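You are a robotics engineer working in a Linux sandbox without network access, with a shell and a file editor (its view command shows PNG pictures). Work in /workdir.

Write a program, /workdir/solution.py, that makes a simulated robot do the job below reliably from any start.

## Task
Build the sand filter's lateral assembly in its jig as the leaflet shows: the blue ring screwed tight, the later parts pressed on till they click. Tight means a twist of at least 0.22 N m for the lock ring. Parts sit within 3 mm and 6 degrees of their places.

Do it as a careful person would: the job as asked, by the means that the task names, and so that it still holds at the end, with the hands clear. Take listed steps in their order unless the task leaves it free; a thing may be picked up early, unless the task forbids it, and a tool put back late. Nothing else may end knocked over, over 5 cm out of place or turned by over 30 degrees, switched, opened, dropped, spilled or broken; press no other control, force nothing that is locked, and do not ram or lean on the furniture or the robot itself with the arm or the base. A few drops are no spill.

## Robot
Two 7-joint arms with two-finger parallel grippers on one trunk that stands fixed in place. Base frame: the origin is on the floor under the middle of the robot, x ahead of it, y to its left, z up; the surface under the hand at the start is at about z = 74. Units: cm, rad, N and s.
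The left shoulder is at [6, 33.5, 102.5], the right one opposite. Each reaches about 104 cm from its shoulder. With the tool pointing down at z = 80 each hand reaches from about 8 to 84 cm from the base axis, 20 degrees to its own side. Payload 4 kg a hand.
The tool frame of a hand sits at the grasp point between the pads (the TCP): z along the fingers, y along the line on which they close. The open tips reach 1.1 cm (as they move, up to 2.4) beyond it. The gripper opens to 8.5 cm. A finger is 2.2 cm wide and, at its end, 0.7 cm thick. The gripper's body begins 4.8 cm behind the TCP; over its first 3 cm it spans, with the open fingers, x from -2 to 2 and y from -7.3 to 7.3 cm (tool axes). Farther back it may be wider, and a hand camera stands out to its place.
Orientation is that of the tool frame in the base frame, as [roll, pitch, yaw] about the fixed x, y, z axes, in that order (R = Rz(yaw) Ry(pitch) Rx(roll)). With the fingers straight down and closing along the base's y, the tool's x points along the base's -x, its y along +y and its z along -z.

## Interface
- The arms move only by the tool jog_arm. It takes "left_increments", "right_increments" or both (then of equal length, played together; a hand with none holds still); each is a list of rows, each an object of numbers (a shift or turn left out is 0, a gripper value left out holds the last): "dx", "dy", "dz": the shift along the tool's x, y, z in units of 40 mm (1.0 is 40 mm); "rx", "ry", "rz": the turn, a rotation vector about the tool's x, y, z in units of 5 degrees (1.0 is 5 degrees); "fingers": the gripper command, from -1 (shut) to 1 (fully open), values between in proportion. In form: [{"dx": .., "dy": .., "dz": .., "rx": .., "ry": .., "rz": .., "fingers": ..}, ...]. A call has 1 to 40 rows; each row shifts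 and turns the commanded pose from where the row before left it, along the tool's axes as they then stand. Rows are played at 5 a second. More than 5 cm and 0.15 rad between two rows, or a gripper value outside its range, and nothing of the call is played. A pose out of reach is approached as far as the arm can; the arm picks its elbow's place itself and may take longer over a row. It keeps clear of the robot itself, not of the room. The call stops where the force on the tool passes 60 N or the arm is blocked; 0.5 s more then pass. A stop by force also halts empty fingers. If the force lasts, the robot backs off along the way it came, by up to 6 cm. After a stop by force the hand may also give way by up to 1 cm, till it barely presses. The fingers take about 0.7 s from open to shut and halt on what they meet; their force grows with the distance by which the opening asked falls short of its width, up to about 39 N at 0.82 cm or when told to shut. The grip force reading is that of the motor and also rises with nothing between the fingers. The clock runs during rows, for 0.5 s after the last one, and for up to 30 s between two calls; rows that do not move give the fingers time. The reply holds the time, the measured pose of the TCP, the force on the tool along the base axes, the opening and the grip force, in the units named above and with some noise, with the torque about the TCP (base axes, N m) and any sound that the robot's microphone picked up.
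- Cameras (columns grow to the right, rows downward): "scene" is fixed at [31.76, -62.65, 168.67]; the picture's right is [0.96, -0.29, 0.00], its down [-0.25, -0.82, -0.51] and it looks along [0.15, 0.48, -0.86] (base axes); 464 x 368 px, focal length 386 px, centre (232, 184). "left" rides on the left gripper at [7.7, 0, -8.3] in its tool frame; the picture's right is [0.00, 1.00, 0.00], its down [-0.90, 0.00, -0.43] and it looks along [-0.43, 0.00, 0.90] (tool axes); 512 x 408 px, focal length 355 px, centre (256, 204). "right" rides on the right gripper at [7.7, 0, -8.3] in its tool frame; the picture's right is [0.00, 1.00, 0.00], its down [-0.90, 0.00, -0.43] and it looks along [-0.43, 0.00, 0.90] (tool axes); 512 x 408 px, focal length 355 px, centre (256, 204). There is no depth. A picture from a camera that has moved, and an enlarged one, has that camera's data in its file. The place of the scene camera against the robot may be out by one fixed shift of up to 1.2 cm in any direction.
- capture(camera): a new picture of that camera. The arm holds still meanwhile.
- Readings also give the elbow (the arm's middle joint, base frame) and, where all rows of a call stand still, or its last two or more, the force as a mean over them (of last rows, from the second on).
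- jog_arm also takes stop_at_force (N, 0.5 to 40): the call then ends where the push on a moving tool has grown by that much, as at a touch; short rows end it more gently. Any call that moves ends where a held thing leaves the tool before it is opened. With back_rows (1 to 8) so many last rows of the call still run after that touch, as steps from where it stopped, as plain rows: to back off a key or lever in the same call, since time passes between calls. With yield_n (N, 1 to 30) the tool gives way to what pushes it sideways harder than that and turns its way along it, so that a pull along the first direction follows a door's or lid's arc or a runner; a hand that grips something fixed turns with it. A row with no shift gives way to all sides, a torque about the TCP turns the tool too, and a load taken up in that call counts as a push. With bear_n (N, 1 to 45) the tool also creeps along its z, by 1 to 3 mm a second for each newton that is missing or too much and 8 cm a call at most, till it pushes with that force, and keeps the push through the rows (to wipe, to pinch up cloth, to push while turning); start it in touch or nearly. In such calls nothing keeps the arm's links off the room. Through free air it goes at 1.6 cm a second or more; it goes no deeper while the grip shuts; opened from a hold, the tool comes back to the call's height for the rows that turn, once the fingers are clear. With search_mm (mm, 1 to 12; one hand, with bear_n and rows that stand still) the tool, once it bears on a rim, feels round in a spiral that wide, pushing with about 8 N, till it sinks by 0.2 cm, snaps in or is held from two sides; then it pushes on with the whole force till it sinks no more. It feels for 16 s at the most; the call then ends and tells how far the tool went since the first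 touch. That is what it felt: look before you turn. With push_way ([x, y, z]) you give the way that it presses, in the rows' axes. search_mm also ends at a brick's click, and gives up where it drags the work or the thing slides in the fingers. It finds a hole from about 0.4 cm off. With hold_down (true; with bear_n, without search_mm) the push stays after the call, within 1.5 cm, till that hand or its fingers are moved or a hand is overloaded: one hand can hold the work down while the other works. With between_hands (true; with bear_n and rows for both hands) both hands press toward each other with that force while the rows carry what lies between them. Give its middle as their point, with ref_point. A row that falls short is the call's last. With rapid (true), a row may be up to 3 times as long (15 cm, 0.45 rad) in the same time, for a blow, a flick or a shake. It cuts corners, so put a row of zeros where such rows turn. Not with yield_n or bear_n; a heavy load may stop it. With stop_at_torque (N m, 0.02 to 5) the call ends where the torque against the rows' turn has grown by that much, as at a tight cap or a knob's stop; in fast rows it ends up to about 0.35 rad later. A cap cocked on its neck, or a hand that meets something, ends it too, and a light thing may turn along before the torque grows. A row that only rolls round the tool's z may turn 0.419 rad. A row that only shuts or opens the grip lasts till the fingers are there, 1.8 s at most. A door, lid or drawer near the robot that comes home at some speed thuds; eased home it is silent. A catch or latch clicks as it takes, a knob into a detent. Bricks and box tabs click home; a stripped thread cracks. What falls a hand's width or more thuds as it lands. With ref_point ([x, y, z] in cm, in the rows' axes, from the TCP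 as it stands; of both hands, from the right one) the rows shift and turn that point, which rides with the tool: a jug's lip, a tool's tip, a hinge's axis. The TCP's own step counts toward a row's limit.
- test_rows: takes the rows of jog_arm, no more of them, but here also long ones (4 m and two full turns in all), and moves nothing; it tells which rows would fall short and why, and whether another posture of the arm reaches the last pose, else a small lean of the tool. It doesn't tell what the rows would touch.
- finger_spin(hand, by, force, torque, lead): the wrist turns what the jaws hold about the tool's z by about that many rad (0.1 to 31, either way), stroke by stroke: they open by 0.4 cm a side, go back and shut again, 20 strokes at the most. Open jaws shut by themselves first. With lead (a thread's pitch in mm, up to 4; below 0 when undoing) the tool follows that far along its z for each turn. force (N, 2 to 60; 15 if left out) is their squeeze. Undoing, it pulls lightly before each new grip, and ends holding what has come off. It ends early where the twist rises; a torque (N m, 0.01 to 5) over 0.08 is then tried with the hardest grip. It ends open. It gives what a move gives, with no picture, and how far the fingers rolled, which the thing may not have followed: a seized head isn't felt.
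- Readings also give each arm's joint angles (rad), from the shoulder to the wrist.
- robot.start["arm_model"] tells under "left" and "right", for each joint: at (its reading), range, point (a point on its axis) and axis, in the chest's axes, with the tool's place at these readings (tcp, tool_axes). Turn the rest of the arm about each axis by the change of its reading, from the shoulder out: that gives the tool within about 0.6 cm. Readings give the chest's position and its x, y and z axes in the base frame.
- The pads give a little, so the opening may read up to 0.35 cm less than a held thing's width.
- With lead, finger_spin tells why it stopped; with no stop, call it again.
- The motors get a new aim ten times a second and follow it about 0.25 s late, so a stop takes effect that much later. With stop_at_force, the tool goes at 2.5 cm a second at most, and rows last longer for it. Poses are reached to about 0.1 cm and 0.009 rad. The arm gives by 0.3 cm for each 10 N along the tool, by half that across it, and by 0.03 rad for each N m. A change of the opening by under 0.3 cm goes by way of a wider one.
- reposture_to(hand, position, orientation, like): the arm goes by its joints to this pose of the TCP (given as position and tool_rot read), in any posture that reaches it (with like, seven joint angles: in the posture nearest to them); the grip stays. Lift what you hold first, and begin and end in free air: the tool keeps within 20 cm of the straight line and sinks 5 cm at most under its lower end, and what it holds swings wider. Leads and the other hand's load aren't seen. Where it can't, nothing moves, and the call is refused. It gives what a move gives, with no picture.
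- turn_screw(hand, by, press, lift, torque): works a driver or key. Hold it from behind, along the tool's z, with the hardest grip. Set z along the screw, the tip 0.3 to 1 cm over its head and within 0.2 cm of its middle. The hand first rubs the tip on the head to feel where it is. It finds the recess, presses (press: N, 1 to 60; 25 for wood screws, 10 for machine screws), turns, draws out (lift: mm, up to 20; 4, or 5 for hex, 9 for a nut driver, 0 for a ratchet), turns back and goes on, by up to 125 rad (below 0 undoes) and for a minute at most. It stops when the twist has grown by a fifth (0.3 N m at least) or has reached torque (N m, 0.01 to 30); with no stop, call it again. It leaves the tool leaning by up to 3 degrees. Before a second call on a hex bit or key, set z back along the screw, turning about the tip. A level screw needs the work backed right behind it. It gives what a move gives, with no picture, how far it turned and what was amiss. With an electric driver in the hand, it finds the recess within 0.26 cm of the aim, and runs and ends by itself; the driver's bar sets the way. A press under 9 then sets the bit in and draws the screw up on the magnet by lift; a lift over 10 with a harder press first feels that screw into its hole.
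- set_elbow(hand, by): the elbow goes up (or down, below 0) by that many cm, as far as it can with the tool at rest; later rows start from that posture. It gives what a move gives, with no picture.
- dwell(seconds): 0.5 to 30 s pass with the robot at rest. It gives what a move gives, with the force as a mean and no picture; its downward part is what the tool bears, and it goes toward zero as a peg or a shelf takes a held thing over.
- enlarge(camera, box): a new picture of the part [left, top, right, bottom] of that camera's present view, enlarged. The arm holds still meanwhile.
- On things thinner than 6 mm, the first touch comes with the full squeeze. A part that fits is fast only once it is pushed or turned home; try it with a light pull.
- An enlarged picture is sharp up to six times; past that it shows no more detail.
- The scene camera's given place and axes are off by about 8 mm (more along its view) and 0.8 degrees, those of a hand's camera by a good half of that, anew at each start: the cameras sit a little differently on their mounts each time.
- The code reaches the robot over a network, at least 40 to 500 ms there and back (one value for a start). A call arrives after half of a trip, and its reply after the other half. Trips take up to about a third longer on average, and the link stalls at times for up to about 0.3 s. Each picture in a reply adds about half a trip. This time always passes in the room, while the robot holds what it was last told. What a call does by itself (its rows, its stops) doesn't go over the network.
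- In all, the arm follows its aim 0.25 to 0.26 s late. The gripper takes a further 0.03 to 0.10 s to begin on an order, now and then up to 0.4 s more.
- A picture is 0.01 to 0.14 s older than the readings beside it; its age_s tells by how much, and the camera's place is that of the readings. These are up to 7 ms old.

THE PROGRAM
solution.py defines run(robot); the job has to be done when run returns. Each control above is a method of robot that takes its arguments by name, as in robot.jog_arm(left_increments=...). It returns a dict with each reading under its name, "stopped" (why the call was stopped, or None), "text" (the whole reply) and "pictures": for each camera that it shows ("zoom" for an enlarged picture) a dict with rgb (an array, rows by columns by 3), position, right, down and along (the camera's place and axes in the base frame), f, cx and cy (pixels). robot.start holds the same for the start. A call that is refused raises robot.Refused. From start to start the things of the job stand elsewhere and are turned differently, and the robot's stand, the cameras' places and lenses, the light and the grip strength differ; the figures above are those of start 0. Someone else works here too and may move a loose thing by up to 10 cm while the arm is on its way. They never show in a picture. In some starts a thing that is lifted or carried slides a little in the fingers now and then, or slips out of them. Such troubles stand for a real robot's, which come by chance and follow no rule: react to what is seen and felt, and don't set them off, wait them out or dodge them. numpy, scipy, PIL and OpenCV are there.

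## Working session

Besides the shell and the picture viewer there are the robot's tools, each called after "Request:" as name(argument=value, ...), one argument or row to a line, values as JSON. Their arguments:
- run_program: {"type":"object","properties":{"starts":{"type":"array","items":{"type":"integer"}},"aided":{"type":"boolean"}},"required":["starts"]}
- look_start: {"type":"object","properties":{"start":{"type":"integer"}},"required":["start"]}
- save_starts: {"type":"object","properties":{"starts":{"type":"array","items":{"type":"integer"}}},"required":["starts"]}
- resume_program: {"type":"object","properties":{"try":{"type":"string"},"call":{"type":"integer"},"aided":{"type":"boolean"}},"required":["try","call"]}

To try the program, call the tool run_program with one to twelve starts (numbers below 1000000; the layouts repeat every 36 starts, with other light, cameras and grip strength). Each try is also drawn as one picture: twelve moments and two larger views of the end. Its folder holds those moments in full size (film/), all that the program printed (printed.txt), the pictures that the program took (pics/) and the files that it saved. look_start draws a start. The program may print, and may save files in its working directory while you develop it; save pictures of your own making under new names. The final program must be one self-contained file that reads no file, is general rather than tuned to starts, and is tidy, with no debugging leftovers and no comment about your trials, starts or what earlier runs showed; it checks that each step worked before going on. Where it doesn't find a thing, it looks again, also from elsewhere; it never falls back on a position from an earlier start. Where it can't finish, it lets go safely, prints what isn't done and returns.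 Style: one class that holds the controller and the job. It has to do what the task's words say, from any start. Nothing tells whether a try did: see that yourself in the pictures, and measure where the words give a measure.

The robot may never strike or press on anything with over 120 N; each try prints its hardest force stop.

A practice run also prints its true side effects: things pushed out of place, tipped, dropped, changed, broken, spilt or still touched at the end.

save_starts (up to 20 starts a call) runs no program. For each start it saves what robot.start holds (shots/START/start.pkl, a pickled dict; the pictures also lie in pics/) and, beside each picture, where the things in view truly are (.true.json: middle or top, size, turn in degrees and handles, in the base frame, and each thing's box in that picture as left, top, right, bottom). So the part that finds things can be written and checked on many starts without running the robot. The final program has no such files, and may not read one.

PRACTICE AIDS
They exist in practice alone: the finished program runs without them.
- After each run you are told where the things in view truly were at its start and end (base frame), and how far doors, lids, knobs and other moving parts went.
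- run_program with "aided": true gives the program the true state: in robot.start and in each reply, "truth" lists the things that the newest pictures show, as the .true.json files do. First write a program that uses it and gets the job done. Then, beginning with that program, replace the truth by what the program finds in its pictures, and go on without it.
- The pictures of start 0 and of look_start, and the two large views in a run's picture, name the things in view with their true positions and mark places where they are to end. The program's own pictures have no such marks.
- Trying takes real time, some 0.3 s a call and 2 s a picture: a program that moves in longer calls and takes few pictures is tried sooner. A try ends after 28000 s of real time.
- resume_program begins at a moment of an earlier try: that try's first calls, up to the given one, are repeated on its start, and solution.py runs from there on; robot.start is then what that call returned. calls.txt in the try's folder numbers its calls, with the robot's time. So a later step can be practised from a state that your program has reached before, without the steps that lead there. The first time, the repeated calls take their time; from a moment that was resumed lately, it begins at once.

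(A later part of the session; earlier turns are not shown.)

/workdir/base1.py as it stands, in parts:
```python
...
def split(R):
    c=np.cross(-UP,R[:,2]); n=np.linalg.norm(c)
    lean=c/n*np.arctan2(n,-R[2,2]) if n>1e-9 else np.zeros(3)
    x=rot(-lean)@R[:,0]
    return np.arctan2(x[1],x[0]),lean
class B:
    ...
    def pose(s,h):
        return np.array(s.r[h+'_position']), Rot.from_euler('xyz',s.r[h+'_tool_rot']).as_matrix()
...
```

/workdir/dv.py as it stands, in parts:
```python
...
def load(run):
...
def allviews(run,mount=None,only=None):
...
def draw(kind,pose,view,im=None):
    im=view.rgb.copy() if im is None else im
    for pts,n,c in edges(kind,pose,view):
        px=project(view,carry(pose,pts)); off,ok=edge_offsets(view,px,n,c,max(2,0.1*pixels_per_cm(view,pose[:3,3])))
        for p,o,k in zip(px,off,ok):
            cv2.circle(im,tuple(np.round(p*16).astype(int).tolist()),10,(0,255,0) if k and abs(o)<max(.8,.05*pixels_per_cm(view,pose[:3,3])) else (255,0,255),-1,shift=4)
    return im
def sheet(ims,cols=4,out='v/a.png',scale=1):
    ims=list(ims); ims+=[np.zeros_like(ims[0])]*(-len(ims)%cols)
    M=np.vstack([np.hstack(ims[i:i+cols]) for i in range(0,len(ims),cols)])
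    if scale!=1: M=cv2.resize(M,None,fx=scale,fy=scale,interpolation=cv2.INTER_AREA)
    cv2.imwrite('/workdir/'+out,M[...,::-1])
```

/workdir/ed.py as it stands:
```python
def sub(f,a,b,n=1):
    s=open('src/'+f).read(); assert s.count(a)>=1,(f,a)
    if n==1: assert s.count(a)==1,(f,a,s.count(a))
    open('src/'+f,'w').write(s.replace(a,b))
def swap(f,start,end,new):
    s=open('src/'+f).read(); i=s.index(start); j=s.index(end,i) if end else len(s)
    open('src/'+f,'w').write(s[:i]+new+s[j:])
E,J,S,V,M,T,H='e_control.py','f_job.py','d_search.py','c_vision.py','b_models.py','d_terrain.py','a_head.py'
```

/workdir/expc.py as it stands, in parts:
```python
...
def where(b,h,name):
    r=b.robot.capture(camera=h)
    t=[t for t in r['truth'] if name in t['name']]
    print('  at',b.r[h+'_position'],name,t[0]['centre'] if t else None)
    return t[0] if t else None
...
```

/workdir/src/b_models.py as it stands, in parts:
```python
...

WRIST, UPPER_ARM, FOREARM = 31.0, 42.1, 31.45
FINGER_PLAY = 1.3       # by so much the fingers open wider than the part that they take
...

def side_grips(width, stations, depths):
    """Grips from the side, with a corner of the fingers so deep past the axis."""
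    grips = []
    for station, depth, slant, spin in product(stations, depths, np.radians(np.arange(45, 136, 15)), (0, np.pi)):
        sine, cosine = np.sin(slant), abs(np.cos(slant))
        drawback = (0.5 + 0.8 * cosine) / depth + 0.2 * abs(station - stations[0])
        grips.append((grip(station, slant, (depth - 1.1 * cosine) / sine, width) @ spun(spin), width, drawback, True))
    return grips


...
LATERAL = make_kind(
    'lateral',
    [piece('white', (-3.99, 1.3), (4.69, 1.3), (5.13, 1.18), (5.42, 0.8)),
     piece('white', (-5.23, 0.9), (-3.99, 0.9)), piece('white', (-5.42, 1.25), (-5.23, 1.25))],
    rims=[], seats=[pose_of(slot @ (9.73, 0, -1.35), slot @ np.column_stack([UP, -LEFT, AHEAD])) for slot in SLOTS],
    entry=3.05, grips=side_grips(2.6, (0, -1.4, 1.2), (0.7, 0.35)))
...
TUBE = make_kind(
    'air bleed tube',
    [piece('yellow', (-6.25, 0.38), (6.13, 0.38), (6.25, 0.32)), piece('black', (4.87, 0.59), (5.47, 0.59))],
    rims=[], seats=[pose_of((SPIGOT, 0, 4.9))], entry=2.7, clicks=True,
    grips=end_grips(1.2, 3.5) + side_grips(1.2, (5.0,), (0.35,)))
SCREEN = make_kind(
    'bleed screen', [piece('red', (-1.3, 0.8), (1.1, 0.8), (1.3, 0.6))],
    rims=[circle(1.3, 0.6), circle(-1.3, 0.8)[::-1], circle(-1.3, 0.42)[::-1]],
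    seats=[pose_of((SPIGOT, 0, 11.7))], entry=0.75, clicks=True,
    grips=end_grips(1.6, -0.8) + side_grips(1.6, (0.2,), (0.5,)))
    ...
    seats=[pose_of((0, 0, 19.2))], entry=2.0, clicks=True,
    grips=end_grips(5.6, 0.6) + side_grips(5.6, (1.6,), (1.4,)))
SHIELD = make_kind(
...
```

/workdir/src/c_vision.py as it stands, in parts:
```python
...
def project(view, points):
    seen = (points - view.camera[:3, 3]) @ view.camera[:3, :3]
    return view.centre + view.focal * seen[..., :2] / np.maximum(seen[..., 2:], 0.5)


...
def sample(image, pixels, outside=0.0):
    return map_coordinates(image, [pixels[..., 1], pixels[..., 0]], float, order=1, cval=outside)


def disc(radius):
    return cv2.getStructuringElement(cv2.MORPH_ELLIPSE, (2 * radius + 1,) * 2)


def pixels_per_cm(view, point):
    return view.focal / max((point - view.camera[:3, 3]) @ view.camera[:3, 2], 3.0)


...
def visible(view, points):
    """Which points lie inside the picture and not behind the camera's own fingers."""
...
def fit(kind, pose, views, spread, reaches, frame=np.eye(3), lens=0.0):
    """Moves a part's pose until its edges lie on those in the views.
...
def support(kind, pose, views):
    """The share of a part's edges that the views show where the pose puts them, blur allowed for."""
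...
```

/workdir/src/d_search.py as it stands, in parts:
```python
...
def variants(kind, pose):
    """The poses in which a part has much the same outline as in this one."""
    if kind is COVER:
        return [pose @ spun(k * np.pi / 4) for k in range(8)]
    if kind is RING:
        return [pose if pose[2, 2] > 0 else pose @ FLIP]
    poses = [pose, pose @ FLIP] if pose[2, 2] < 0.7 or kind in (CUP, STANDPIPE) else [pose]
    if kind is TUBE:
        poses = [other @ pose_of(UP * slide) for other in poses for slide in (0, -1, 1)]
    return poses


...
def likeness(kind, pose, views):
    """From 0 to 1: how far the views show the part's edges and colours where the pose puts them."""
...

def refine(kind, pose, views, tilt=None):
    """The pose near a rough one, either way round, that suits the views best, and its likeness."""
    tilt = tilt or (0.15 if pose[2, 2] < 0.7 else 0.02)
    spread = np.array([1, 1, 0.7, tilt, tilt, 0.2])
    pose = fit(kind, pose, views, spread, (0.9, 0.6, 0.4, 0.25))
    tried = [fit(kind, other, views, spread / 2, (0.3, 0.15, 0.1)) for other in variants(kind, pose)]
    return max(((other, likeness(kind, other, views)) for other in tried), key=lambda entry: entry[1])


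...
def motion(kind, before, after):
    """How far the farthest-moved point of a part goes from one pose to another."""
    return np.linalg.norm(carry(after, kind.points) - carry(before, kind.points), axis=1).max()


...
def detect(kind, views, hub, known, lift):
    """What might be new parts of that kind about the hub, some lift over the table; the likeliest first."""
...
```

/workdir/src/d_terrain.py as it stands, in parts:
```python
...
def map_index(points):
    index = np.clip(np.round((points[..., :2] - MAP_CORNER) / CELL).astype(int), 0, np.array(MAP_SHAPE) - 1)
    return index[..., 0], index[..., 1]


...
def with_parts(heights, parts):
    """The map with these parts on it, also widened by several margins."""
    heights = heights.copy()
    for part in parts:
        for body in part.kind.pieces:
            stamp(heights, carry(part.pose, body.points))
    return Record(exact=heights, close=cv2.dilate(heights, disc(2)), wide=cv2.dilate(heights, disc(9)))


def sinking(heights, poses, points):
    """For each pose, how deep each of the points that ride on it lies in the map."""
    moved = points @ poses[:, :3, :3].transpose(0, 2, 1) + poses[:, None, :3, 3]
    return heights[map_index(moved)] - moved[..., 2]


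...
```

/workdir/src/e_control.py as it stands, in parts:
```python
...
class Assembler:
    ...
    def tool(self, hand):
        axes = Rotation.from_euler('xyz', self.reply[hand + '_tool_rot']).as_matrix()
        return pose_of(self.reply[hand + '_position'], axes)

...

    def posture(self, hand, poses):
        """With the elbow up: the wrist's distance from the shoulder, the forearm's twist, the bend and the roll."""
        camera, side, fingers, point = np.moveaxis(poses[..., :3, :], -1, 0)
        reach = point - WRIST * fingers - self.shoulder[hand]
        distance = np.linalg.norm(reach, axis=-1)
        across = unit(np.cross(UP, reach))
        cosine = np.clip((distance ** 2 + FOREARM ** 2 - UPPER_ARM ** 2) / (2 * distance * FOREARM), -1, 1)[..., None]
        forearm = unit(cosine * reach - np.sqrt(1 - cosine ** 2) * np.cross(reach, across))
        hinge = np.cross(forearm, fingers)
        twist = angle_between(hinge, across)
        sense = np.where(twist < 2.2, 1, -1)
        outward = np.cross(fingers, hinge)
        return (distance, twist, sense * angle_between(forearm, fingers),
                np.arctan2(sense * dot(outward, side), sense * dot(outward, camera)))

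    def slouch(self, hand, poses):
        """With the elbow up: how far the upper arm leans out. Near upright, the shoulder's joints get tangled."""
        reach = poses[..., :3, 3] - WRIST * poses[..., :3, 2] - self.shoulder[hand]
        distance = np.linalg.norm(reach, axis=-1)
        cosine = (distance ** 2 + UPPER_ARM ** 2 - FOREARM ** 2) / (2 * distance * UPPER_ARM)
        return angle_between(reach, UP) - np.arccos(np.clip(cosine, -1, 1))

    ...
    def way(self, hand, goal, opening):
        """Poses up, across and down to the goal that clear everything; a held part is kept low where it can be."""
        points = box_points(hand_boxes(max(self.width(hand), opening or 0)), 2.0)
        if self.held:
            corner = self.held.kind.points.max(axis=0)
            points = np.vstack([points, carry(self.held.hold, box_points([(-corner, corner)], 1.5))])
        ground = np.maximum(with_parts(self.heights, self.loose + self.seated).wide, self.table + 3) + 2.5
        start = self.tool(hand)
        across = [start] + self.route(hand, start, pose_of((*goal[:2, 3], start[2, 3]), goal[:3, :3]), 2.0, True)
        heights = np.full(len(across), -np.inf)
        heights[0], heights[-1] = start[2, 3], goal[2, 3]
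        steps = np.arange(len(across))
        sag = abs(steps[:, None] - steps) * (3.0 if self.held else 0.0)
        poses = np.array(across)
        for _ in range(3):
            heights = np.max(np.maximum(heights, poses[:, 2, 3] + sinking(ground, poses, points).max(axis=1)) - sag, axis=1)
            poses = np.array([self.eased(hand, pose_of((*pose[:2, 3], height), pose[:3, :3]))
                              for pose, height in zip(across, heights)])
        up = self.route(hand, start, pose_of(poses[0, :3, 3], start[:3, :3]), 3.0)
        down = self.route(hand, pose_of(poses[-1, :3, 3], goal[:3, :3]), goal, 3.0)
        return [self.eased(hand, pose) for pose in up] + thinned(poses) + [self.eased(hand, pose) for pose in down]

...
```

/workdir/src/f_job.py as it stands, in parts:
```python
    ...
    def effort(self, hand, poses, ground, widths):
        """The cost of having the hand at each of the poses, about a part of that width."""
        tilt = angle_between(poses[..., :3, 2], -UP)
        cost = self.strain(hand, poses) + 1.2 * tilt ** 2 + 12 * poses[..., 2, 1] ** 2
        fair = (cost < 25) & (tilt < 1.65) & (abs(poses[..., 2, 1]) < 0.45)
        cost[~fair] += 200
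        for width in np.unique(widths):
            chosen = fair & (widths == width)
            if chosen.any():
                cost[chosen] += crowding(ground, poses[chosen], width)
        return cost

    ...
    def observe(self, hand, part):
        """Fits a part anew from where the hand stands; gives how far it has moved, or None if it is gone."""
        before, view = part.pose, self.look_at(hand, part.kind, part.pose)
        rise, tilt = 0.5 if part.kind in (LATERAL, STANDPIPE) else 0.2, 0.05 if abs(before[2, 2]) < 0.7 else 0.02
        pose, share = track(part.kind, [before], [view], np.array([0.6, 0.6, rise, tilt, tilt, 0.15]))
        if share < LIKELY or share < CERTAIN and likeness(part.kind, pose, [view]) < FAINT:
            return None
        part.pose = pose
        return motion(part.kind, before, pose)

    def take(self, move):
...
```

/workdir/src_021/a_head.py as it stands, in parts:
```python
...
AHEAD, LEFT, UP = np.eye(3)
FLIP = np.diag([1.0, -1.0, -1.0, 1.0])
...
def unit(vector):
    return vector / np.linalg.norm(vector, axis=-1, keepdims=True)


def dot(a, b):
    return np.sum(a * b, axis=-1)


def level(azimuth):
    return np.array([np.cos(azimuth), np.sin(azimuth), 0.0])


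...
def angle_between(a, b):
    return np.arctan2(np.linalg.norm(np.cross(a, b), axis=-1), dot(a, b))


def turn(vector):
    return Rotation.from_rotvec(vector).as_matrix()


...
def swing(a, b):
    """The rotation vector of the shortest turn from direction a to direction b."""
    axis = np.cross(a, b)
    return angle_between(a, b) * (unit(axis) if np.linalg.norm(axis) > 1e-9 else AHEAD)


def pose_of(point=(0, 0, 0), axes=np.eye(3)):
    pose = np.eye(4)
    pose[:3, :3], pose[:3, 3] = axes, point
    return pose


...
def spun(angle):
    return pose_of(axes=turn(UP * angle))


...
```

View /workdir/v/a.png

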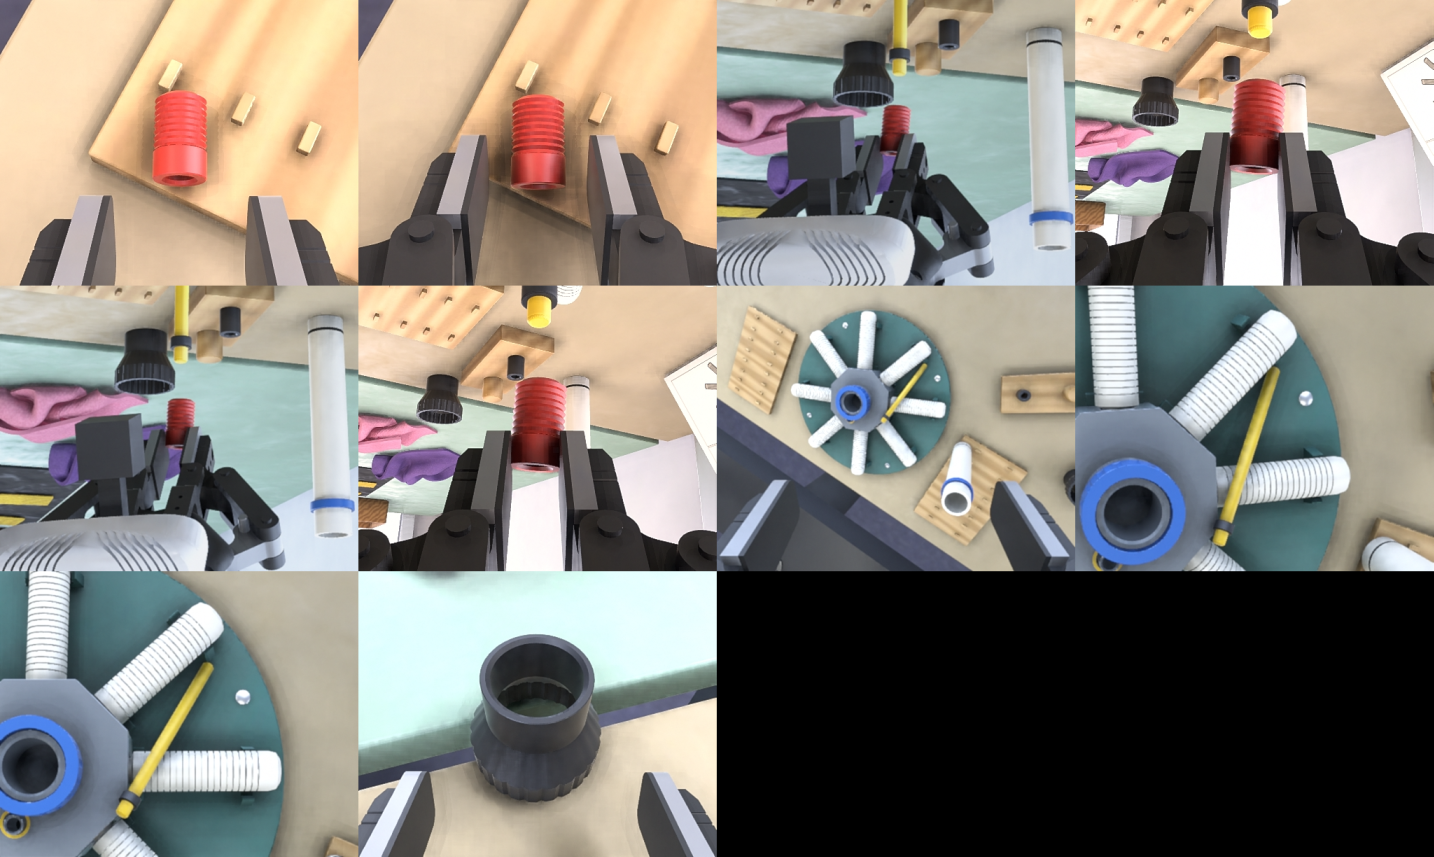

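```bash
cd /workdir && grep -n "leant\|hardest" runs/023_*/dev.txt | cut -c1-230 | head -20; python3 - <<'EOF'
from dv import *
d,L=load('023_start42')
for n,name,kw,r in L[1:]:
    if 'leant' in r.get('text','') or ('hardest' in r.get('text','') and n<751): print(n,name,r.get('right_position'),r.get('right_tool_rot'),r.get('right_elbow'),[l for l in r['text'].split('\n') if 'leant' in l or 'hardest' in l or 'stopped' in l])
EOF
cat > t35.py <<'EOF'
from dv import *
def V(run,a,b):
    d,L=load(run); cal=pickle.load(open(d+'/cal.pkl','rb')); return allviews(run,cal['mount'],range(a,b+1)),cal['hub']['left']
def truth(v,key): return [t['centre'] for t in v.truth if key in t['name']][0]
def flips(run,a,b,ax=None):
    vs,hub=V(run,a,b)
    for grp in ([[v] for v in vs] if ax is not None else [vs]):
        try: c=truth(grp[0],'screen')
        except Exception: continue
        best=None
        for k in range(12):
            p=pose_of(c,turn(swing(UP,level(k*np.pi/12)))); p=fit(SCREEN,p,grp,np.array([.3,.3,.3,.15,.15,.1]),(0.5,.3,.2,.1)); s=support(SCREEN,p,grp)
            if best is None or s>best[0]: best=(s,p)
        out=[]
        for q in (best[1],best[1]@FLIP):
            q=fit(SCREEN,q,grp,np.array([.3,.3,.2,.05,.05,.1]),(.2,.15,.1,.08))
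            out.append((q[:3,2].round(2).tolist(),round(support(SCREEN,q,grp),2),round(likeness(SCREEN,q,grp),2),round(support(Record(pieces=[],rims=SCREEN.rims),q,grp),2)))
        print(run,[v.n for v in grp],out)
flips('023_start42',390,395); flips('023_start42',396,402,1); flips('023_start42',741,746); flips('023_start42',747,750,1); flips('023_start42',585,592,1)
import re
for run in ('023_start38','023_start40','023_start44'):
    for m in re.finditer(r'\[ *(\d+) +\d+\] TAKE bleed screen \w+ \(\S+,(7[45]\.[5-9]\d|74\.\d+)\)',open(f'runs/{run}/dev.txt').read()):
        n=int(m[1]); flips(run,n+1,n+6,1)
EOF
python3 t35.py
```

```text
runs/023_start42/dev.txt:395:[750 1699]     ~ jog_arm  right joints allow a turn about the tool's z of: [5.236, -2.443] | hardest press of base, trunk or arm so far: 62 N | stopped in row 12 (right hand): the force on the tool cha
runs/023_start42/dev.txt:401:[761 1732]     ~ jog_arm  right joints allow a turn about the tool's z of: [2.094, -5.585] | hardest press of base, trunk or arm so far: 62 N | stopped in row 13 (right hand): the force on the tool cha
runs/023_start42/dev.txt:407:[772 1765]     ~ jog_arm  right joints allow a turn about the tool's z of: [5.585, -2.269] | hardest press of base, trunk or arm so far: 62 N | stopped in row 13 (right hand): the force on the tool cha
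runs/023_start42/dev.txt:413:[783 1798]     ~ jog_arm  right joints allow a turn about the tool's z of: [2.094, -5.76] | hardest press of base, trunk or arm so far: 62 N | stopped in row 12 (right hand): the force on the tool chan
runs/023_start42/dev.txt:419:[794 1831]     ~ jog_arm  right joints allow a turn about the tool's z of: [5.236, -2.443] | hardest press of base, trunk or arm so far: 62 N | stopped in row 13 (right hand): the force on the tool cha
runs/023_start44/dev.txt:335:[715 1954]     ~ jog_arm  left joints allow a turn about the tool's z of: [2.967, -5.411] | the left forearm leant on something, up to 50 N | hardest press of base, trunk or arm so far: 50 N | stops so
runs/023_start44/dev.txt:337:[716 1955]     ~ jog_arm  left joints allow a turn about the tool's z of: [2.793, -5.411] | the left forearm leant on something, up to 12 N | hardest press of base, trunk or arm so far: 50 N | stops so
runs/023_start44/dev.txt:343:[730 2004]     ~ jog_arm  right joints allow a turn about the tool's z of: [1.047, -5.76] | hardest press of base, trunk or arm so far: 50 N | stops so far: 1 | stopped in row 13 (right hand): the forc
runs/023_start44/dev.txt:348:[743 2052]     ~ jog_arm  left joints allow a turn about the tool's z of: [2.967, -5.585] | the left forearm leant on something, up to 49 N | hardest press of base, trunk or arm so far: 50 N | stops so
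runs/023_start44/dev.txt:350:[745 2055]     ~ jog_arm  left joints allow a turn about the tool's z of: [2.967, -5.411] | the left forearm leant on something, up to 23 N | hardest press of base, trunk or arm so far: 50 N | stops so
728 jog_arm [70.52, -24.88, 80.01] [-3.096, -1.262, -1.356] [33.52, -1.24, 99.34] ['the right forearm leant on something, up to 9 N']
731 jog_arm [71.15, -24.32, 80.19] [-2.906, -1.262, -1.536] [33.72, -1.26, 98.83] ['the right forearm leant on something, up to 62 N', 'hardest press of base, trunk or arm so far: 62 N']
732 jog_arm [71.13, -24.33, 80.07] [-2.92, -1.259, -1.522] [33.72, -1.26, 98.83] ['the right forearm leant on something, up to 62 N', 'hardest press of base, trunk or arm so far: 62 N']
733 jog_arm [69.79, -20.36, 80.93] [-2.936, -1.264, -1.504] [33.01, -0.68, 98.96] ['the right forearm leant on something, up to 58 N', 'hardest press of base, trunk or arm so far: 62 N']
735 jog_arm [65.08, -17.3, 109.35] [2.81, -0.372, 0.161] [22.12, -15.56, 137.17] ['the right forearm leant on something, up to 45 N', 'hardest press of base, trunk or arm so far: 62 N']
737 jog_arm [58.58, -28.86, 110.47] [-3.14, -0.597, 0.085] [10.87, -29.62, 144.13] ['hardest press of base, trunk or arm so far: 62 N']
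739 jog_arm [66.88, -38.44, 110.79] [-2.822, -0.394, 0.028] [27.97, -34.18, 138.36] ['hardest press of base, trunk or arm so far: 62 N']
741 jog_arm [69.79, -16.69, 107.97] [2.808, -0.492, 0.185] [23.24, -13.79, 135.6] ['hardest press of base, trunk or arm so far: 62 N']
743 jog_arm [67.56, -27.4, 108.23] [-3.138, -0.599, 0.098] [19.81, -26.22, 141.39] ['hardest press of base, trunk or arm so far: 62 N']
745 jog_arm [71.95, -37.7, 107.98] [-2.822, -0.492, 0.017] [29.85, -34.98, 137.33] ['hardest press of base, trunk or arm so far: 62 N']
747 jog_arm [76.22, -22.76, 79.76] [2.611, 0.705, 1.782] [32.71, -5.28, 119.34] ['hardest press of base, trunk or arm so far: 62 N']
749 jog_arm [76.31, -22.78, 79.57] [2.616, 0.712, 1.794] [32.65, -5.24, 119.2] ['hardest press of base, trunk or arm so far: 62 N']
750 jog_arm [78.71, -24.56, 76.98] [2.622, 0.721, 1.789] [35.43, -6.08, 116.55] ['hardest press of base, trunk or arm so far: 62 N', "stopped in row 12 (right hand): the force on the tool changed by as much as was asked; the commanded pose now lies on the row's line, as far along as the tool got"]
023_start42 [391, 393, 395] [([-0.36, 0.93, 0.04], np.float64(0.75), np.float64(0.75), np.float64(0.66)), ([0.39, -0.92, 0.02], np.float64(0.89), np.float64(0.89), np.float64(0.88))]
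023_start42 [397] [([-0.38, 0.93, -0.02], np.float64(0.89), np.float64(0.89), np.float64(0.74)), ([0.38, -0.92, 0.03], np.float64(0.93), np.float64(0.93), np.float64(0.9))]
023_start42 [401] [([-0.38, 0.92, -0.07], np.float64(0.73), np.float64(0.73), np.float64(0.42)), ([0.38, -0.92, 0.05], np.float64(0.93), np.float64(0.93), np.float64(0.0))]
023_start42 [742, 744, 746] [([-0.55, 0.84, 0.0], np.float64(0.94), np.float64(0.94), np.float64(0.77)), ([0.55, -0.84, -0.03], np.float64(0.82), np.float64(0.82), np.float64(0.69))]
023_start42 [748] [([-0.55, 0.84, 0.0], np.float64(0.95), np.float64(0.95), np.float64(0.98)), ([0.55, -0.84, 0.0], np.float64(0.73), np.float64(0.73), np.float64(0.57))]
023_start42 [587] [([0.01, 1.0, -0.0], np.float64(0.88), np.float64(0.88), np.float64(0.63)), ([-0.0, -1.0, 0.03], np.float64(0.94), np.float64(0.94), np.float64(0.87))]
023_start42 [589] [([0.0, 1.0, -0.01], np.float64(0.88), np.float64(0.88), np.float64(0.65)), ([-0.0, -1.0, 0.03], np.float64(0.94), np.float64(0.94), np.float64(0.87))]
023_start38 [406] [([0.06, 1.0, 0.02], np.float64(0.89), np.float64(0.89), np.float64(0.0)), ([-0.06, -1.0, -0.05], np.float64(0.82), np.float64(0.82), np.float64(0.0))]
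023_start38 [410] [([0.05, 1.0, 0.06], np.float64(0.85), np.float64(0.85), np.float64(0.0)), ([-0.04, -1.0, -0.0], np.float64(0.78), np.float64(0.78), np.float64(0.0))]
023_start40 [406] [([-0.02, 0.97, 0.23], np.float64(0.92), np.float64(0.92), np.float64(0.0)), ([0.02, -0.97, -0.26], np.float64(0.87), np.float64(0.87), np.float64(0.0))]
023_start40 [410] [([-0.03, 1.0, 0.07], np.float64(0.83), np.float64(0.83), np.float64(0.0)), ([0.03, -1.0, -0.08], np.float64(0.92), np.float64(0.92), np.float64(0.0))]
023_start44 [612] [([0.0, 1.0, 0.03], np.float64(0.92), np.float64(0.92), np.float64(0.0)), ([-0.0, -1.0, -0.06], np.float64(0.81), np.float64(0.81), np.float64(0.0))]
```

```bash
cd /workdir && cat > t36.py <<'EOF'
exec(open('t35.py').read().split("flips('023")[0])
vs,hub=V('023_start42',390,402); ims=[]
for v in vs:
    c=truth(v,'screen'); print(v.n,v.tool[:3,3],v.tool[:3,2],c)
for ax in ((-.38,.93,0),(.38,-.92,0)):
    for v in vs:
        p=fit(SCREEN,pose_of(c,turn(swing(UP,unit(np.array(ax))))),[v] if v.zoom else vs[:3],np.array([.3,.3,.2,.05,.05,.1]),(.5,.3,.2,.15,.1,.08))
        im=draw(SCREEN,p,v); px=project(v,c).astype(int); r=int(2.2*pixels_per_cm(v,c)); ims.append(cv2.resize(im[max(px[1]-r,0):px[1]+r,max(px[0]-r,0):px[0]+r],(300,300),interpolation=cv2.INTER_CUBIC))
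sheet(ims,5)
EOF
python3 t36.py
```

```text
391 [ 45.03   8.34 111.54] [ 0.332 -0.12  -0.935] [41.2, 20.0, 75.7]
393 [ 42.83  -6.69 111.44] [ 0.384  0.288 -0.877] [41.2, 20.0, 75.7]
395 [ 57.53  -8.54 111.35] [-0.016  0.347 -0.938] [41.2, 20.0, 75.7]
397 [43.31 15.32 81.3 ] [-0.27   0.628 -0.73 ] [41.2, 20.0, 75.7]
401 [42.05 17.97 77.36] [-0.259  0.632 -0.73 ] [41.2, 20.0, 75.7]
```

View /workdir/v/a.png

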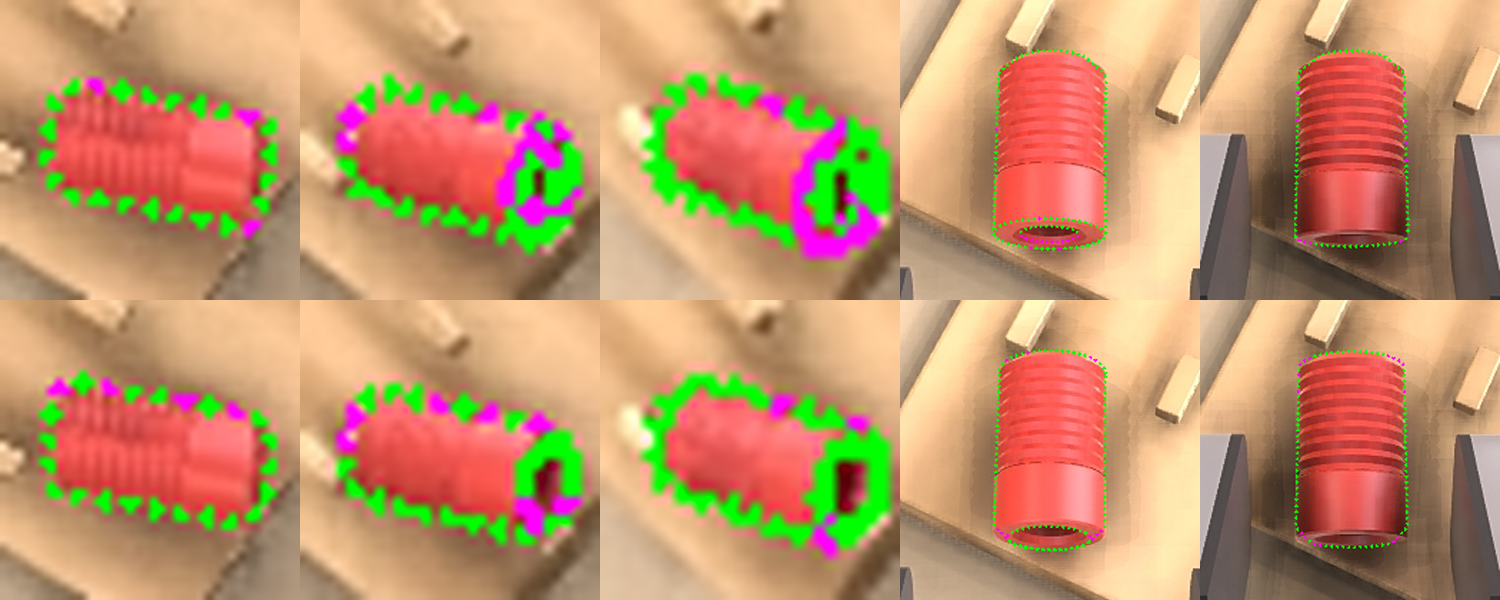

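```bash
cd /workdir && cat > e6.py <<'EOF'
from ed import *
# grips
sub(M,'''def side_grips(width, stations, depths):''','''def side_grips(width, stations, depths, firm=True):''')
sub(M,'''@ spun(spin), width, drawback, True))''','''@ spun(spin), width, drawback, firm))''')
sub(M,'''side_grips(1.2, (5.0,), (0.35,)))''','''side_grips(1.2, (5.0,), (0.35,)) + side_grips(0.76, (0, 2.5, -2.5), (0.3,), False))''')
sub(M,'''side_grips(5.6, (1.6,), (1.4,)))''','''side_grips(5.6, (1.6,), (1.4,)) + side_grips(3.96, (-1.5,), (1.1,), False))''')
sub(S,'''    if kind is TUBE:
        poses = [other @ pose_of(UP * slide) for other in poses for slide in (0, -1, 1)]
''','''    if kind is TUBE:
        poses = [other @ pose_of(UP * slide) for other in poses for slide in ((0, -1, 1), range(-3, 4))[len(poses) - 1]]
''')
sub(S,'''def refine(kind, pose, views, tilt=None):''','''def ribs_below(pose, view):
    """Whether the screen, ribbed above and smooth below, is really the other way round."""
    side = np.cross(pose[:3, 2], np.cross(view.camera[:3, 3] - pose[:3, 3], pose[:3, 2]))
    stations = np.outer((1, -1), np.arange(0.45, 1.0, 0.02))
    points = pose[:3, 3] + SCREEN.radius * unit(side) + stations[..., None] * pose[:3, 2]
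    above, below = np.std(np.diff(sample(view.soft[..., 0], project(view, points))), axis=1)
    return below > 2 * above and visible(view, points.reshape(-1, 3)).all()


def refine(kind, pose, views, tilt=None):''')
sub(J,'''        part.pose = pose
        return motion(part.kind, before, pose)
''','''        part.pose = pose @ FLIP if part.kind is SCREEN and ribs_below(pose, view) else pose
        return motion(part.kind, before, part.pose)
''')
# forearm
sub(T,'''    return Record(exact=heights, close=cv2.dilate(heights, disc(2)), wide=cv2.dilate(heights, disc(9)))
''','''    return Record(exact=heights, close=cv2.dilate(heights, disc(2)), wide=cv2.dilate(heights, disc(9)),
                  widest=cv2.dilate(heights, np.ones((45, 45), np.uint8)))
''')
swap(E,"    def posture(self, hand, poses):","    def slouch(",'''    def arm(self, hand, poses):
        """With the elbow up: the way from the shoulder to the wrist, the elbow's axis and the forearm's direction."""
        reach = poses[..., :3, 3] - WRIST * poses[..., :3, 2] - self.shoulder[hand]
        distance = np.linalg.norm(reach, axis=-1, keepdims=True)
        across = unit(np.cross(UP, reach))
        cosine = np.clip((distance ** 2 + FOREARM ** 2 - UPPER_ARM ** 2) / (2 * distance * FOREARM), -1, 1)
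        return reach, across, unit(cosine * reach - np.sqrt(1 - cosine ** 2) * np.cross(reach, across))

    def posture(self, hand, poses):
        """With the elbow up: the wrist's distance from the shoulder, the forearm's twist, the bend and the roll."""
        camera, side, fingers, _ = np.moveaxis(poses[..., :3, :], -1, 0)
        reach, across, forearm = self.arm(hand, poses)
        hinge = np.cross(forearm, fingers)
        twist = angle_between(hinge, across)
        sense = np.where(twist < 2.2, 1, -1)
        outward = np.cross(fingers, hinge)
        return (np.linalg.norm(reach, axis=-1), twist, sense * angle_between(forearm, fingers),
                np.arctan2(sense * dot(outward, side), sense * dot(outward, camera)))

    def arm_sinking(self, hand, ground, poses):
        """How deep the forearm lies in the map, even if the elbow isn't quite up."""
        reach, _, forearm = self.arm(hand, poses)
        course = unit(forearm + 0.5 * unit(reach))
        spots = np.array([self.shoulder[hand] + reach - back * course for back in np.linspace(0, FOREARM, 6)])
        return np.max(ground.widest[map_index(spots)] + ARM_RADIUS - spots[..., 2], axis=0)

''')
sub(E,'''        reach = poses[..., :3, 3] - WRIST * poses[..., :3, 2] - self.shoulder[hand]
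        distance = np.linalg.norm(reach, axis=-1)
        cosine = (distance ** 2 + UPPER_ARM''','''        reach = self.arm(hand, poses)[0]
        distance = np.linalg.norm(reach, axis=-1)
        cosine = (distance ** 2 + UPPER_ARM''')
sub(M,"WRIST, UPPER_ARM, FOREARM = 31.0, 42.1, 31.45","WRIST, UPPER_ARM, FOREARM, ARM_RADIUS = 31.0, 42.1, 31.45, 5.5")
sub(E,'''        ground = np.maximum(with_parts(self.heights, self.loose + self.seated).wide, self.table + 3) + 2.5
''','''        ground = with_parts(self.heights, self.loose + self.seated)
        floor = np.maximum(ground.wide, self.table + 3) + 2.5
''')
sub(E,'''            heights = np.max(np.maximum(heights, poses[:, 2, 3] + sinking(ground, poses, points).max(axis=1)) - sag, axis=1)
''','''            depths = np.maximum(sinking(floor, poses, points).max(axis=1), self.arm_sinking(hand, ground, poses) + 2)
            heights = np.max(np.maximum(heights, poses[:, 2, 3] + depths) - sag, axis=1)
''')
sub(J,'''        fair = (cost < 25) & (tilt < 1.65) & (abs(poses[..., 2, 1]) < 0.45)
''','''        fair = (cost < 25) & (tilt < 1.65) & (abs(poses[..., 2, 1]) < 0.45) & (self.arm_sinking(hand, ground, poses) < 0)
''')
EOF
python3 e6.py; cat > t37.py <<'EOF'
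from dv import *
import re
def V(run,ns):
    d,L=load(run); cal=pickle.load(open(d+'/cal.pkl','rb')); return allviews(run,cal['mount'],ns),cal['hub']['left']
def ratio(pose,view):
    side = np.cross(pose[:3, 2], np.cross(view.camera[:3, 3] - pose[:3, 3], pose[:3, 2]))
    stations = np.outer((1, -1), np.arange(0.45, 1.0, 0.02))
    points = pose[:3, 3] + SCREEN.radius * unit(side) + stations[..., None] * pose[:3, 2]
    above, below = np.std(np.diff(sample(view.soft[..., 0], project(view, points))), axis=1)
    return round(float(below/above),2),bool(visible(view, points.reshape(-1, 3)).all())
for d in sorted(glob.glob('runs/02[013]_*')):
    run=d[5:]; cur=None; obs=[]
    for l in open(d+'/dev.txt'):
        if 'TAKE' in l: cur='screen' in l
        m=re.match(r'\[ *(\d+) +\d+\] +obs (\S+) \((\S+)\)',l)
        if cur and m and m[2]!='None': obs.append((int(m[1]),eval(m[3])))
    if not obs: continue
    vs,hub=V(run,[n for n,_ in obs]); out=[]
    for v,(n,c) in zip(vs,obs):
        c=np.array(c); axes=[UP] if abs(c[2]-75.3)<.2 or c[2]>85 else [level(k*np.pi/12) for k in range(12)]
        ps=[fit(SCREEN,pose_of(c,turn(swing(UP,a))),[v],np.array([.2,.2,.2,.1,.1,.1])*(.2 if len(axes)==1 else 1),(.3,.2,.1,.08)) for a in axes]
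        p=max(ps,key=lambda p:support(SCREEN,p,[v])); out.append((n,'U' if len(axes)==1 else 'L',)+ratio(p,v))
    print(run,*out,flush=True)
v,hub=V('023_start36',range(312,318)); p=pose_of((57.09,-12.10,76.96),turn(swing(UP,unit(np.array((.92,-.08,-.39))))))
t=time.time(); q,s=refine(TUBE,p,v); print(q[:3,3],q[:3,2],s,time.time()-t)
v,hub=V('023_start36',range(306,312)); seated=[Record(kind=LATERAL,pose=hub@s) for s in LATERAL.seats]
for lift in (0,3): print([(np.round(p.pose[:3,3],1).tolist(),p.pose[:3,2].round(2).tolist(),round(float(p.score),2)) for p in detect(TUBE,v,hub,seated,lift)])
EOF
python3 t37.py
```

```text
020_start5 (409, 'U', 1.26, True) (412, 'U', 0.27, True) (442, 'U', 1.55, True) (444, 'U', 0.23, True) (448, 'U', 0.34, True) (460, 'U', 0.24, True)
021_start13 (312, 'U', 0.48, True) (316, 'U', 0.12, True) (329, 'U', 0.43, True)
021_start18 (318, 'U', 0.46, True) (321, 'U', 2.57, True) (332, 'U', 0.24, True)
021_start19 (354, 'U', 1.36, True) (357, 'U', 0.13, True) (370, 'U', 0.45, True)
021_start5 (303, 'U', 3.64, True) (307, 'U', 0.19, True) (320, 'U', 0.62, True)
021_start7 (330, 'U', 0.63, True) (334, 'U', 0.18, True) (347, 'U', 0.64, True)
021_start9 (308, 'U', 0.24, True) (310, 'U', 0.64, True) (321, 'U', 0.28, True)
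023_start37 (424, 'U', 1.81, True) (428, 'U', 0.41, True) (444, 'U', 0.47, True)
023_start38 (371, 'U', 0.8, True) (375, 'U', 1.03, True) (406, 'L', 0.21, True) (410, 'L', 0.41, True) (426, 'U', 0.07, True)
023_start40 (340, 'U', 0.86, True) (344, 'U', 0.18, True) (364, 'L', 0.21, True) (375, 'L', 0.19, True) (385, 'L', 0.29, True) (389, 'L', 0.66, True) (404, 'L', 2.76, True) (406, 'L', 0.82, True) (410, 'L', 3.08, True) (420, 'U', 0.04, True)
023_start42 (380, 'U', 0.4, True) (383, 'U', 0.21, True) (397, 'U', 33.06, True) (401, 'U', 1.57, True) (584, 'L', 7.87, True) (587, 'L', 6.44, True) (589, 'L', 58.96, True) (593, 'L', 0.37, True) (748, 'L', 5.85, True) (759, 'L', 0.21, True) (770, 'L', 1.31, True) (781, 'L', 0.64, True) (792, 'L', 2.45, True)
023_start44 (512, 'U', 1.53, True) (515, 'U', 0.24, True) (529, 'L', 0.04, True) (540, 'L', 1.42, True) (553, 'L', 3.97, True) (565, 'L', 0.87, True) (575, 'L', 0.87, True) (586, 'L', 2.09, True) (591, 'L', 0.71, True) (607, 'L', 0.16, True) (612, 'L', 1.21, True) (618, 'L', 0.92, True) (632, 'U', 0.02, True)
[ 54.674 -11.878  77.979] [-0.918  0.083  0.389] 0.7918998614210868 1.0228731632232666
[([56.4, -12.0, 77.2], [0.92, -0.09, -0.38], 0.71), ([56.3, -12.0, 77.3], [0.91, -0.08, -0.4], 0.69)]
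[([56.3, -12.0, 77.3], [0.92, -0.08, -0.39], 0.71), ([54.7, -11.9, 78.0], [-0.91, 0.08, 0.4], 0.66), ([55.9, -11.8, 78.0], [0.97, -0.03, -0.26], 0.39)]
```

```bash
cd /workdir && cat > t38.py <<'EOF'
exec(open('t37.py').read().split("def ratio")[0])
def prof(pose,view,st):
    side = unit(np.cross(pose[:3, 2], np.cross(view.camera[:3, 3] - pose[:3, 3], pose[:3, 2])))
    return sample(view.soft[..., 0], project(view, pose[:3, 3] + 0.8*side + st[..., None] * pose[:3, 2]))
vs,hub=V('023_start42',[397]); v=vs[0]
p=fit(SCREEN,pose_of((41.2,20,75.7),turn(swing(UP,unit(np.array((-.38,.93,0)))))),[v],np.array([.3,.3,.2,.05,.05,.1]),(.5,.3,.2,.15,.1,.08))
st=np.arange(-1.3,1.3,.02); y=prof(p,v,st); print(np.round(y-y.mean(),1))
for pitch in np.arange(.15,.3,.01):
    m=(st>-.2)&(st<1.1); print(round(pitch,2),round(abs(np.sum((y[m]-y[m].mean())*np.exp(2j*np.pi*st[m]/pitch))),1),end='; ')
EOF
python3 t38.py
```

```text
[ 0.1  0.1  0.1  0.1  0.1  0.1  0.1  0.1  0.1  0.1  0.1  0.1  0.1  0.1  0.1  0.1  0.1  0.1  0.1  0.1  0.1  0.1  0.1  0.1  0.1  0.1  0.1  0.1  0.1  0.1  0.1  0.1  0.1  0.1  0.1  0.1  0.1  0.1  0.1  0.1  0.1  0.1  0.1
  0.1  0.1  0.1  0.1  0.1  0.1  0.1  0.1  0.1  0.1  0.1  0.1  0.1  0.1  0.1  0.1  0.1  0.1  0.1  0.   0.   0.   0.1  0.1  0.1  0.1  0.1  0.1  0.1  0.1  0.1  0.1  0.1  0.1  0.1  0.1  0.1  0.1  0.1  0.1  0.1  0.1  0.1
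  0.1  0.1  0.1  0.1  0.1  0.1  0.1  0.   0.   0.   0.1  0.1  0.1  0.1  0.1  0.1  0.1  0.   0.1  0.1  0.1  0.1  0.1  0.1  0.1  0.1  0.1  0.1  0.1  0.1  0.1  0.1  0.1  0.1  0.1  0.   0.  -0.  -0.3 -0.8 -1.6 -2.2 -2.4
 -2.5]
0.15 0.1; 0.16 0.3; 0.17 0.1; 0.18 0.3; 0.19 0.5; 0.2 0.6; 0.21 0.5; 0.22 0.4; 0.23 0.3; 0.24 0.2; 0.25 0.2; 0.26 0.2; 0.27 0.2; 0.28 0.2; 0.29 0.3; 
```

```bash
cd /workdir && sed -i 's/view.soft\[..., 0\]/view.soft[..., 1]/' t38.py && python3 t38.py && python3 - <<'EOF'
s=open('t37.py').read()
a=s.index('def ratio'); b=s.index('for d in sorted')
s=s[:a]+'''def ratio(pose,view):
    side = np.cross(pose[:3, 2], np.cross(view.camera[:3, 3] - pose[:3, 3], pose[:3, 2]))
    stations = np.outer((1, -1), np.arange(0.35, 1.1, 0.02))
    points = pose[:3, 3] + SCREEN.radius * unit(side) + stations[..., None] * pose[:3, 2]
    wave=np.hanning(stations.shape[1])*np.exp(2j*np.pi*stations[0]/0.2)
    above, below = abs(np.diff(sample(view.soft[..., 1], project(view, points)),prepend=0)@wave)
    return round(float(above),2),round(float(below),2)
'''+s[b:s.index("v,hub=V('023_start36'")].replace('abs(c[2]-75.3)<.2 or','abs(c[2]-75.3)<.15 or').replace("c[2]>85","c[2]>85")
open('t39.py','w').write(s)
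EOF
python3 t39.py
```

```text
[ 0.3  0.2  0.2  0.2  0.2  0.2  0.3  0.3  0.3  0.3  0.3  0.3  0.3  0.3  0.3  0.3  0.2  0.2  0.2  0.3  0.3  0.3  0.3  0.3  0.3  0.3  0.3  0.3  0.3  0.3  0.3  0.3  0.3  0.3  0.2  0.2  0.2  0.2  0.1  0.  -0.1 -0.3 -0.5
 -0.6 -0.7 -0.5 -0.2 -0.1 -0.1 -0.   0.   0.  -0.1 -0.2 -0.2 -0.2 -0.1 -0.1 -0.1 -0.1 -0.1 -0.2 -0.6 -0.8 -0.8 -0.6 -0.4 -0.3 -0.3 -0.3 -0.3 -0.4 -0.5 -0.6 -0.6 -0.5 -0.4 -0.3 -0.3 -0.2 -0.2 -0.2 -0.3 -0.4 -0.4 -0.4
 -0.3 -0.2 -0.2 -0.2 -0.1 -0.2 -0.4 -0.6 -0.7 -0.6 -0.4 -0.3 -0.3 -0.3 -0.2 -0.1 -0.3 -0.5 -0.5 -0.4 -0.2 -0.1 -0.1 -0.1  0.   0.1 -0.  -0.1 -0.1 -0.1 -0.1 -0.1 -0.1 -0.1  0.1  0.3  0.8  1.2  1.5  1.6  1.6  1.7  1.8
  1.8]
0.15 1.1; 0.16 1.6; 0.17 1.2; 0.18 1.2; 0.19 4.0; 0.2 5.4; 0.21 5.3; 0.22 4.2; 0.23 2.7; 0.24 1.4; 0.25 0.8; 0.26 1.5; 0.27 2.1; 0.28 2.5; 0.29 2.6; 020_start5 (409, 'U', 0.82, 0.72) (412, 'U', 4.77, 0.71) (442, 'U', 0.55, 0.73) (444, 'U', 0.25, 0.05) (448, 'U', 0.43, 0.07) (460, 'U', 0.14, 0.06)
021_start13 (312, 'U', 1.14, 0.58) (316, 'U', 4.58, 0.65) (329, 'U', 0.91, 0.34)
021_start18 (318, 'U', 0.06, 0.06) (321, 'U', 0.24, 0.39) (332, 'U', 0.1, 0.03)
021_start19 (354, 'U', 0.55, 0.55) (357, 'U', 4.45, 0.46) (370, 'U', 0.26, 0.22)
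021_start5 (303, 'U', 0.21, 0.89) (307, 'U', 5.59, 1.0) (320, 'U', 0.28, 0.38)
021_start7 (330, 'U', 0.55, 0.14) (334, 'U', 2.31, 0.15) (347, 'U', 0.51, 0.43)
021_start9 (308, 'U', 0.05, 0.04) (310, 'U', 0.22, 0.05) (321, 'U', 0.15, 0.05)
023_start37 (424, 'U', 0.03, 0.01) (428, 'U', 0.18, 0.11) (444, 'U', 0.03, 0.02)
023_start38 (371, 'U', 0.15, 0.09) (375, 'U', 0.29, 0.09) (406, 'L', 0.81, 0.13) (410, 'L', 7.08, 0.41) (426, 'U', 5.24, 0.11)
023_start40 (340, 'U', 0.43, 0.4) (344, 'U', 2.45, 0.27) (364, 'L', 6.26, 0.41) (375, 'L', 4.02, 0.43) (385, 'L', 6.35, 0.63) (389, 'L', 1.3, 0.67) (404, 'L', 0.06, 2.55) (406, 'L', 0.28, 2.15) (410, 'L', 0.09, 3.03) (420, 'U', 5.73, 0.25)
023_start42 (380, 'U', 0.48, 0.18) (383, 'U', 1.35, 0.31) (397, 'L', 1.02, 0.15) (401, 'U', 0.01, 0.0) (584, 'L', 0.15, 4.13) (587, 'L', 0.05, 0.39) (589, 'L', 0.05, 0.16) (593, 'L', 0.25, 0.12) (748, 'L', 0.17, 0.48) (759, 'L', 2.98, 0.29) (770, 'L', 0.25, 0.43) (781, 'L', 2.77, 0.3) (792, 'L', 0.22, 0.36)
023_start44 (512, 'U', 0.65, 0.96) (515, 'U', 5.81, 1.33) (529, 'L', 5.34, 0.14) (540, 'L', 2.23, 0.23) (553, 'L', 2.36, 0.79) (565, 'L', 2.71, 0.41) (575, 'L', 2.47, 0.17) (586, 'L', 2.23, 0.95) (591, 'L', 3.87, 0.9) (607, 'L', 1.02, 0.29) (612, 'L', 0.93, 0.26) (618, 'L', 2.92, 0.53) (632, 'U', 12.9, 0.34)
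```

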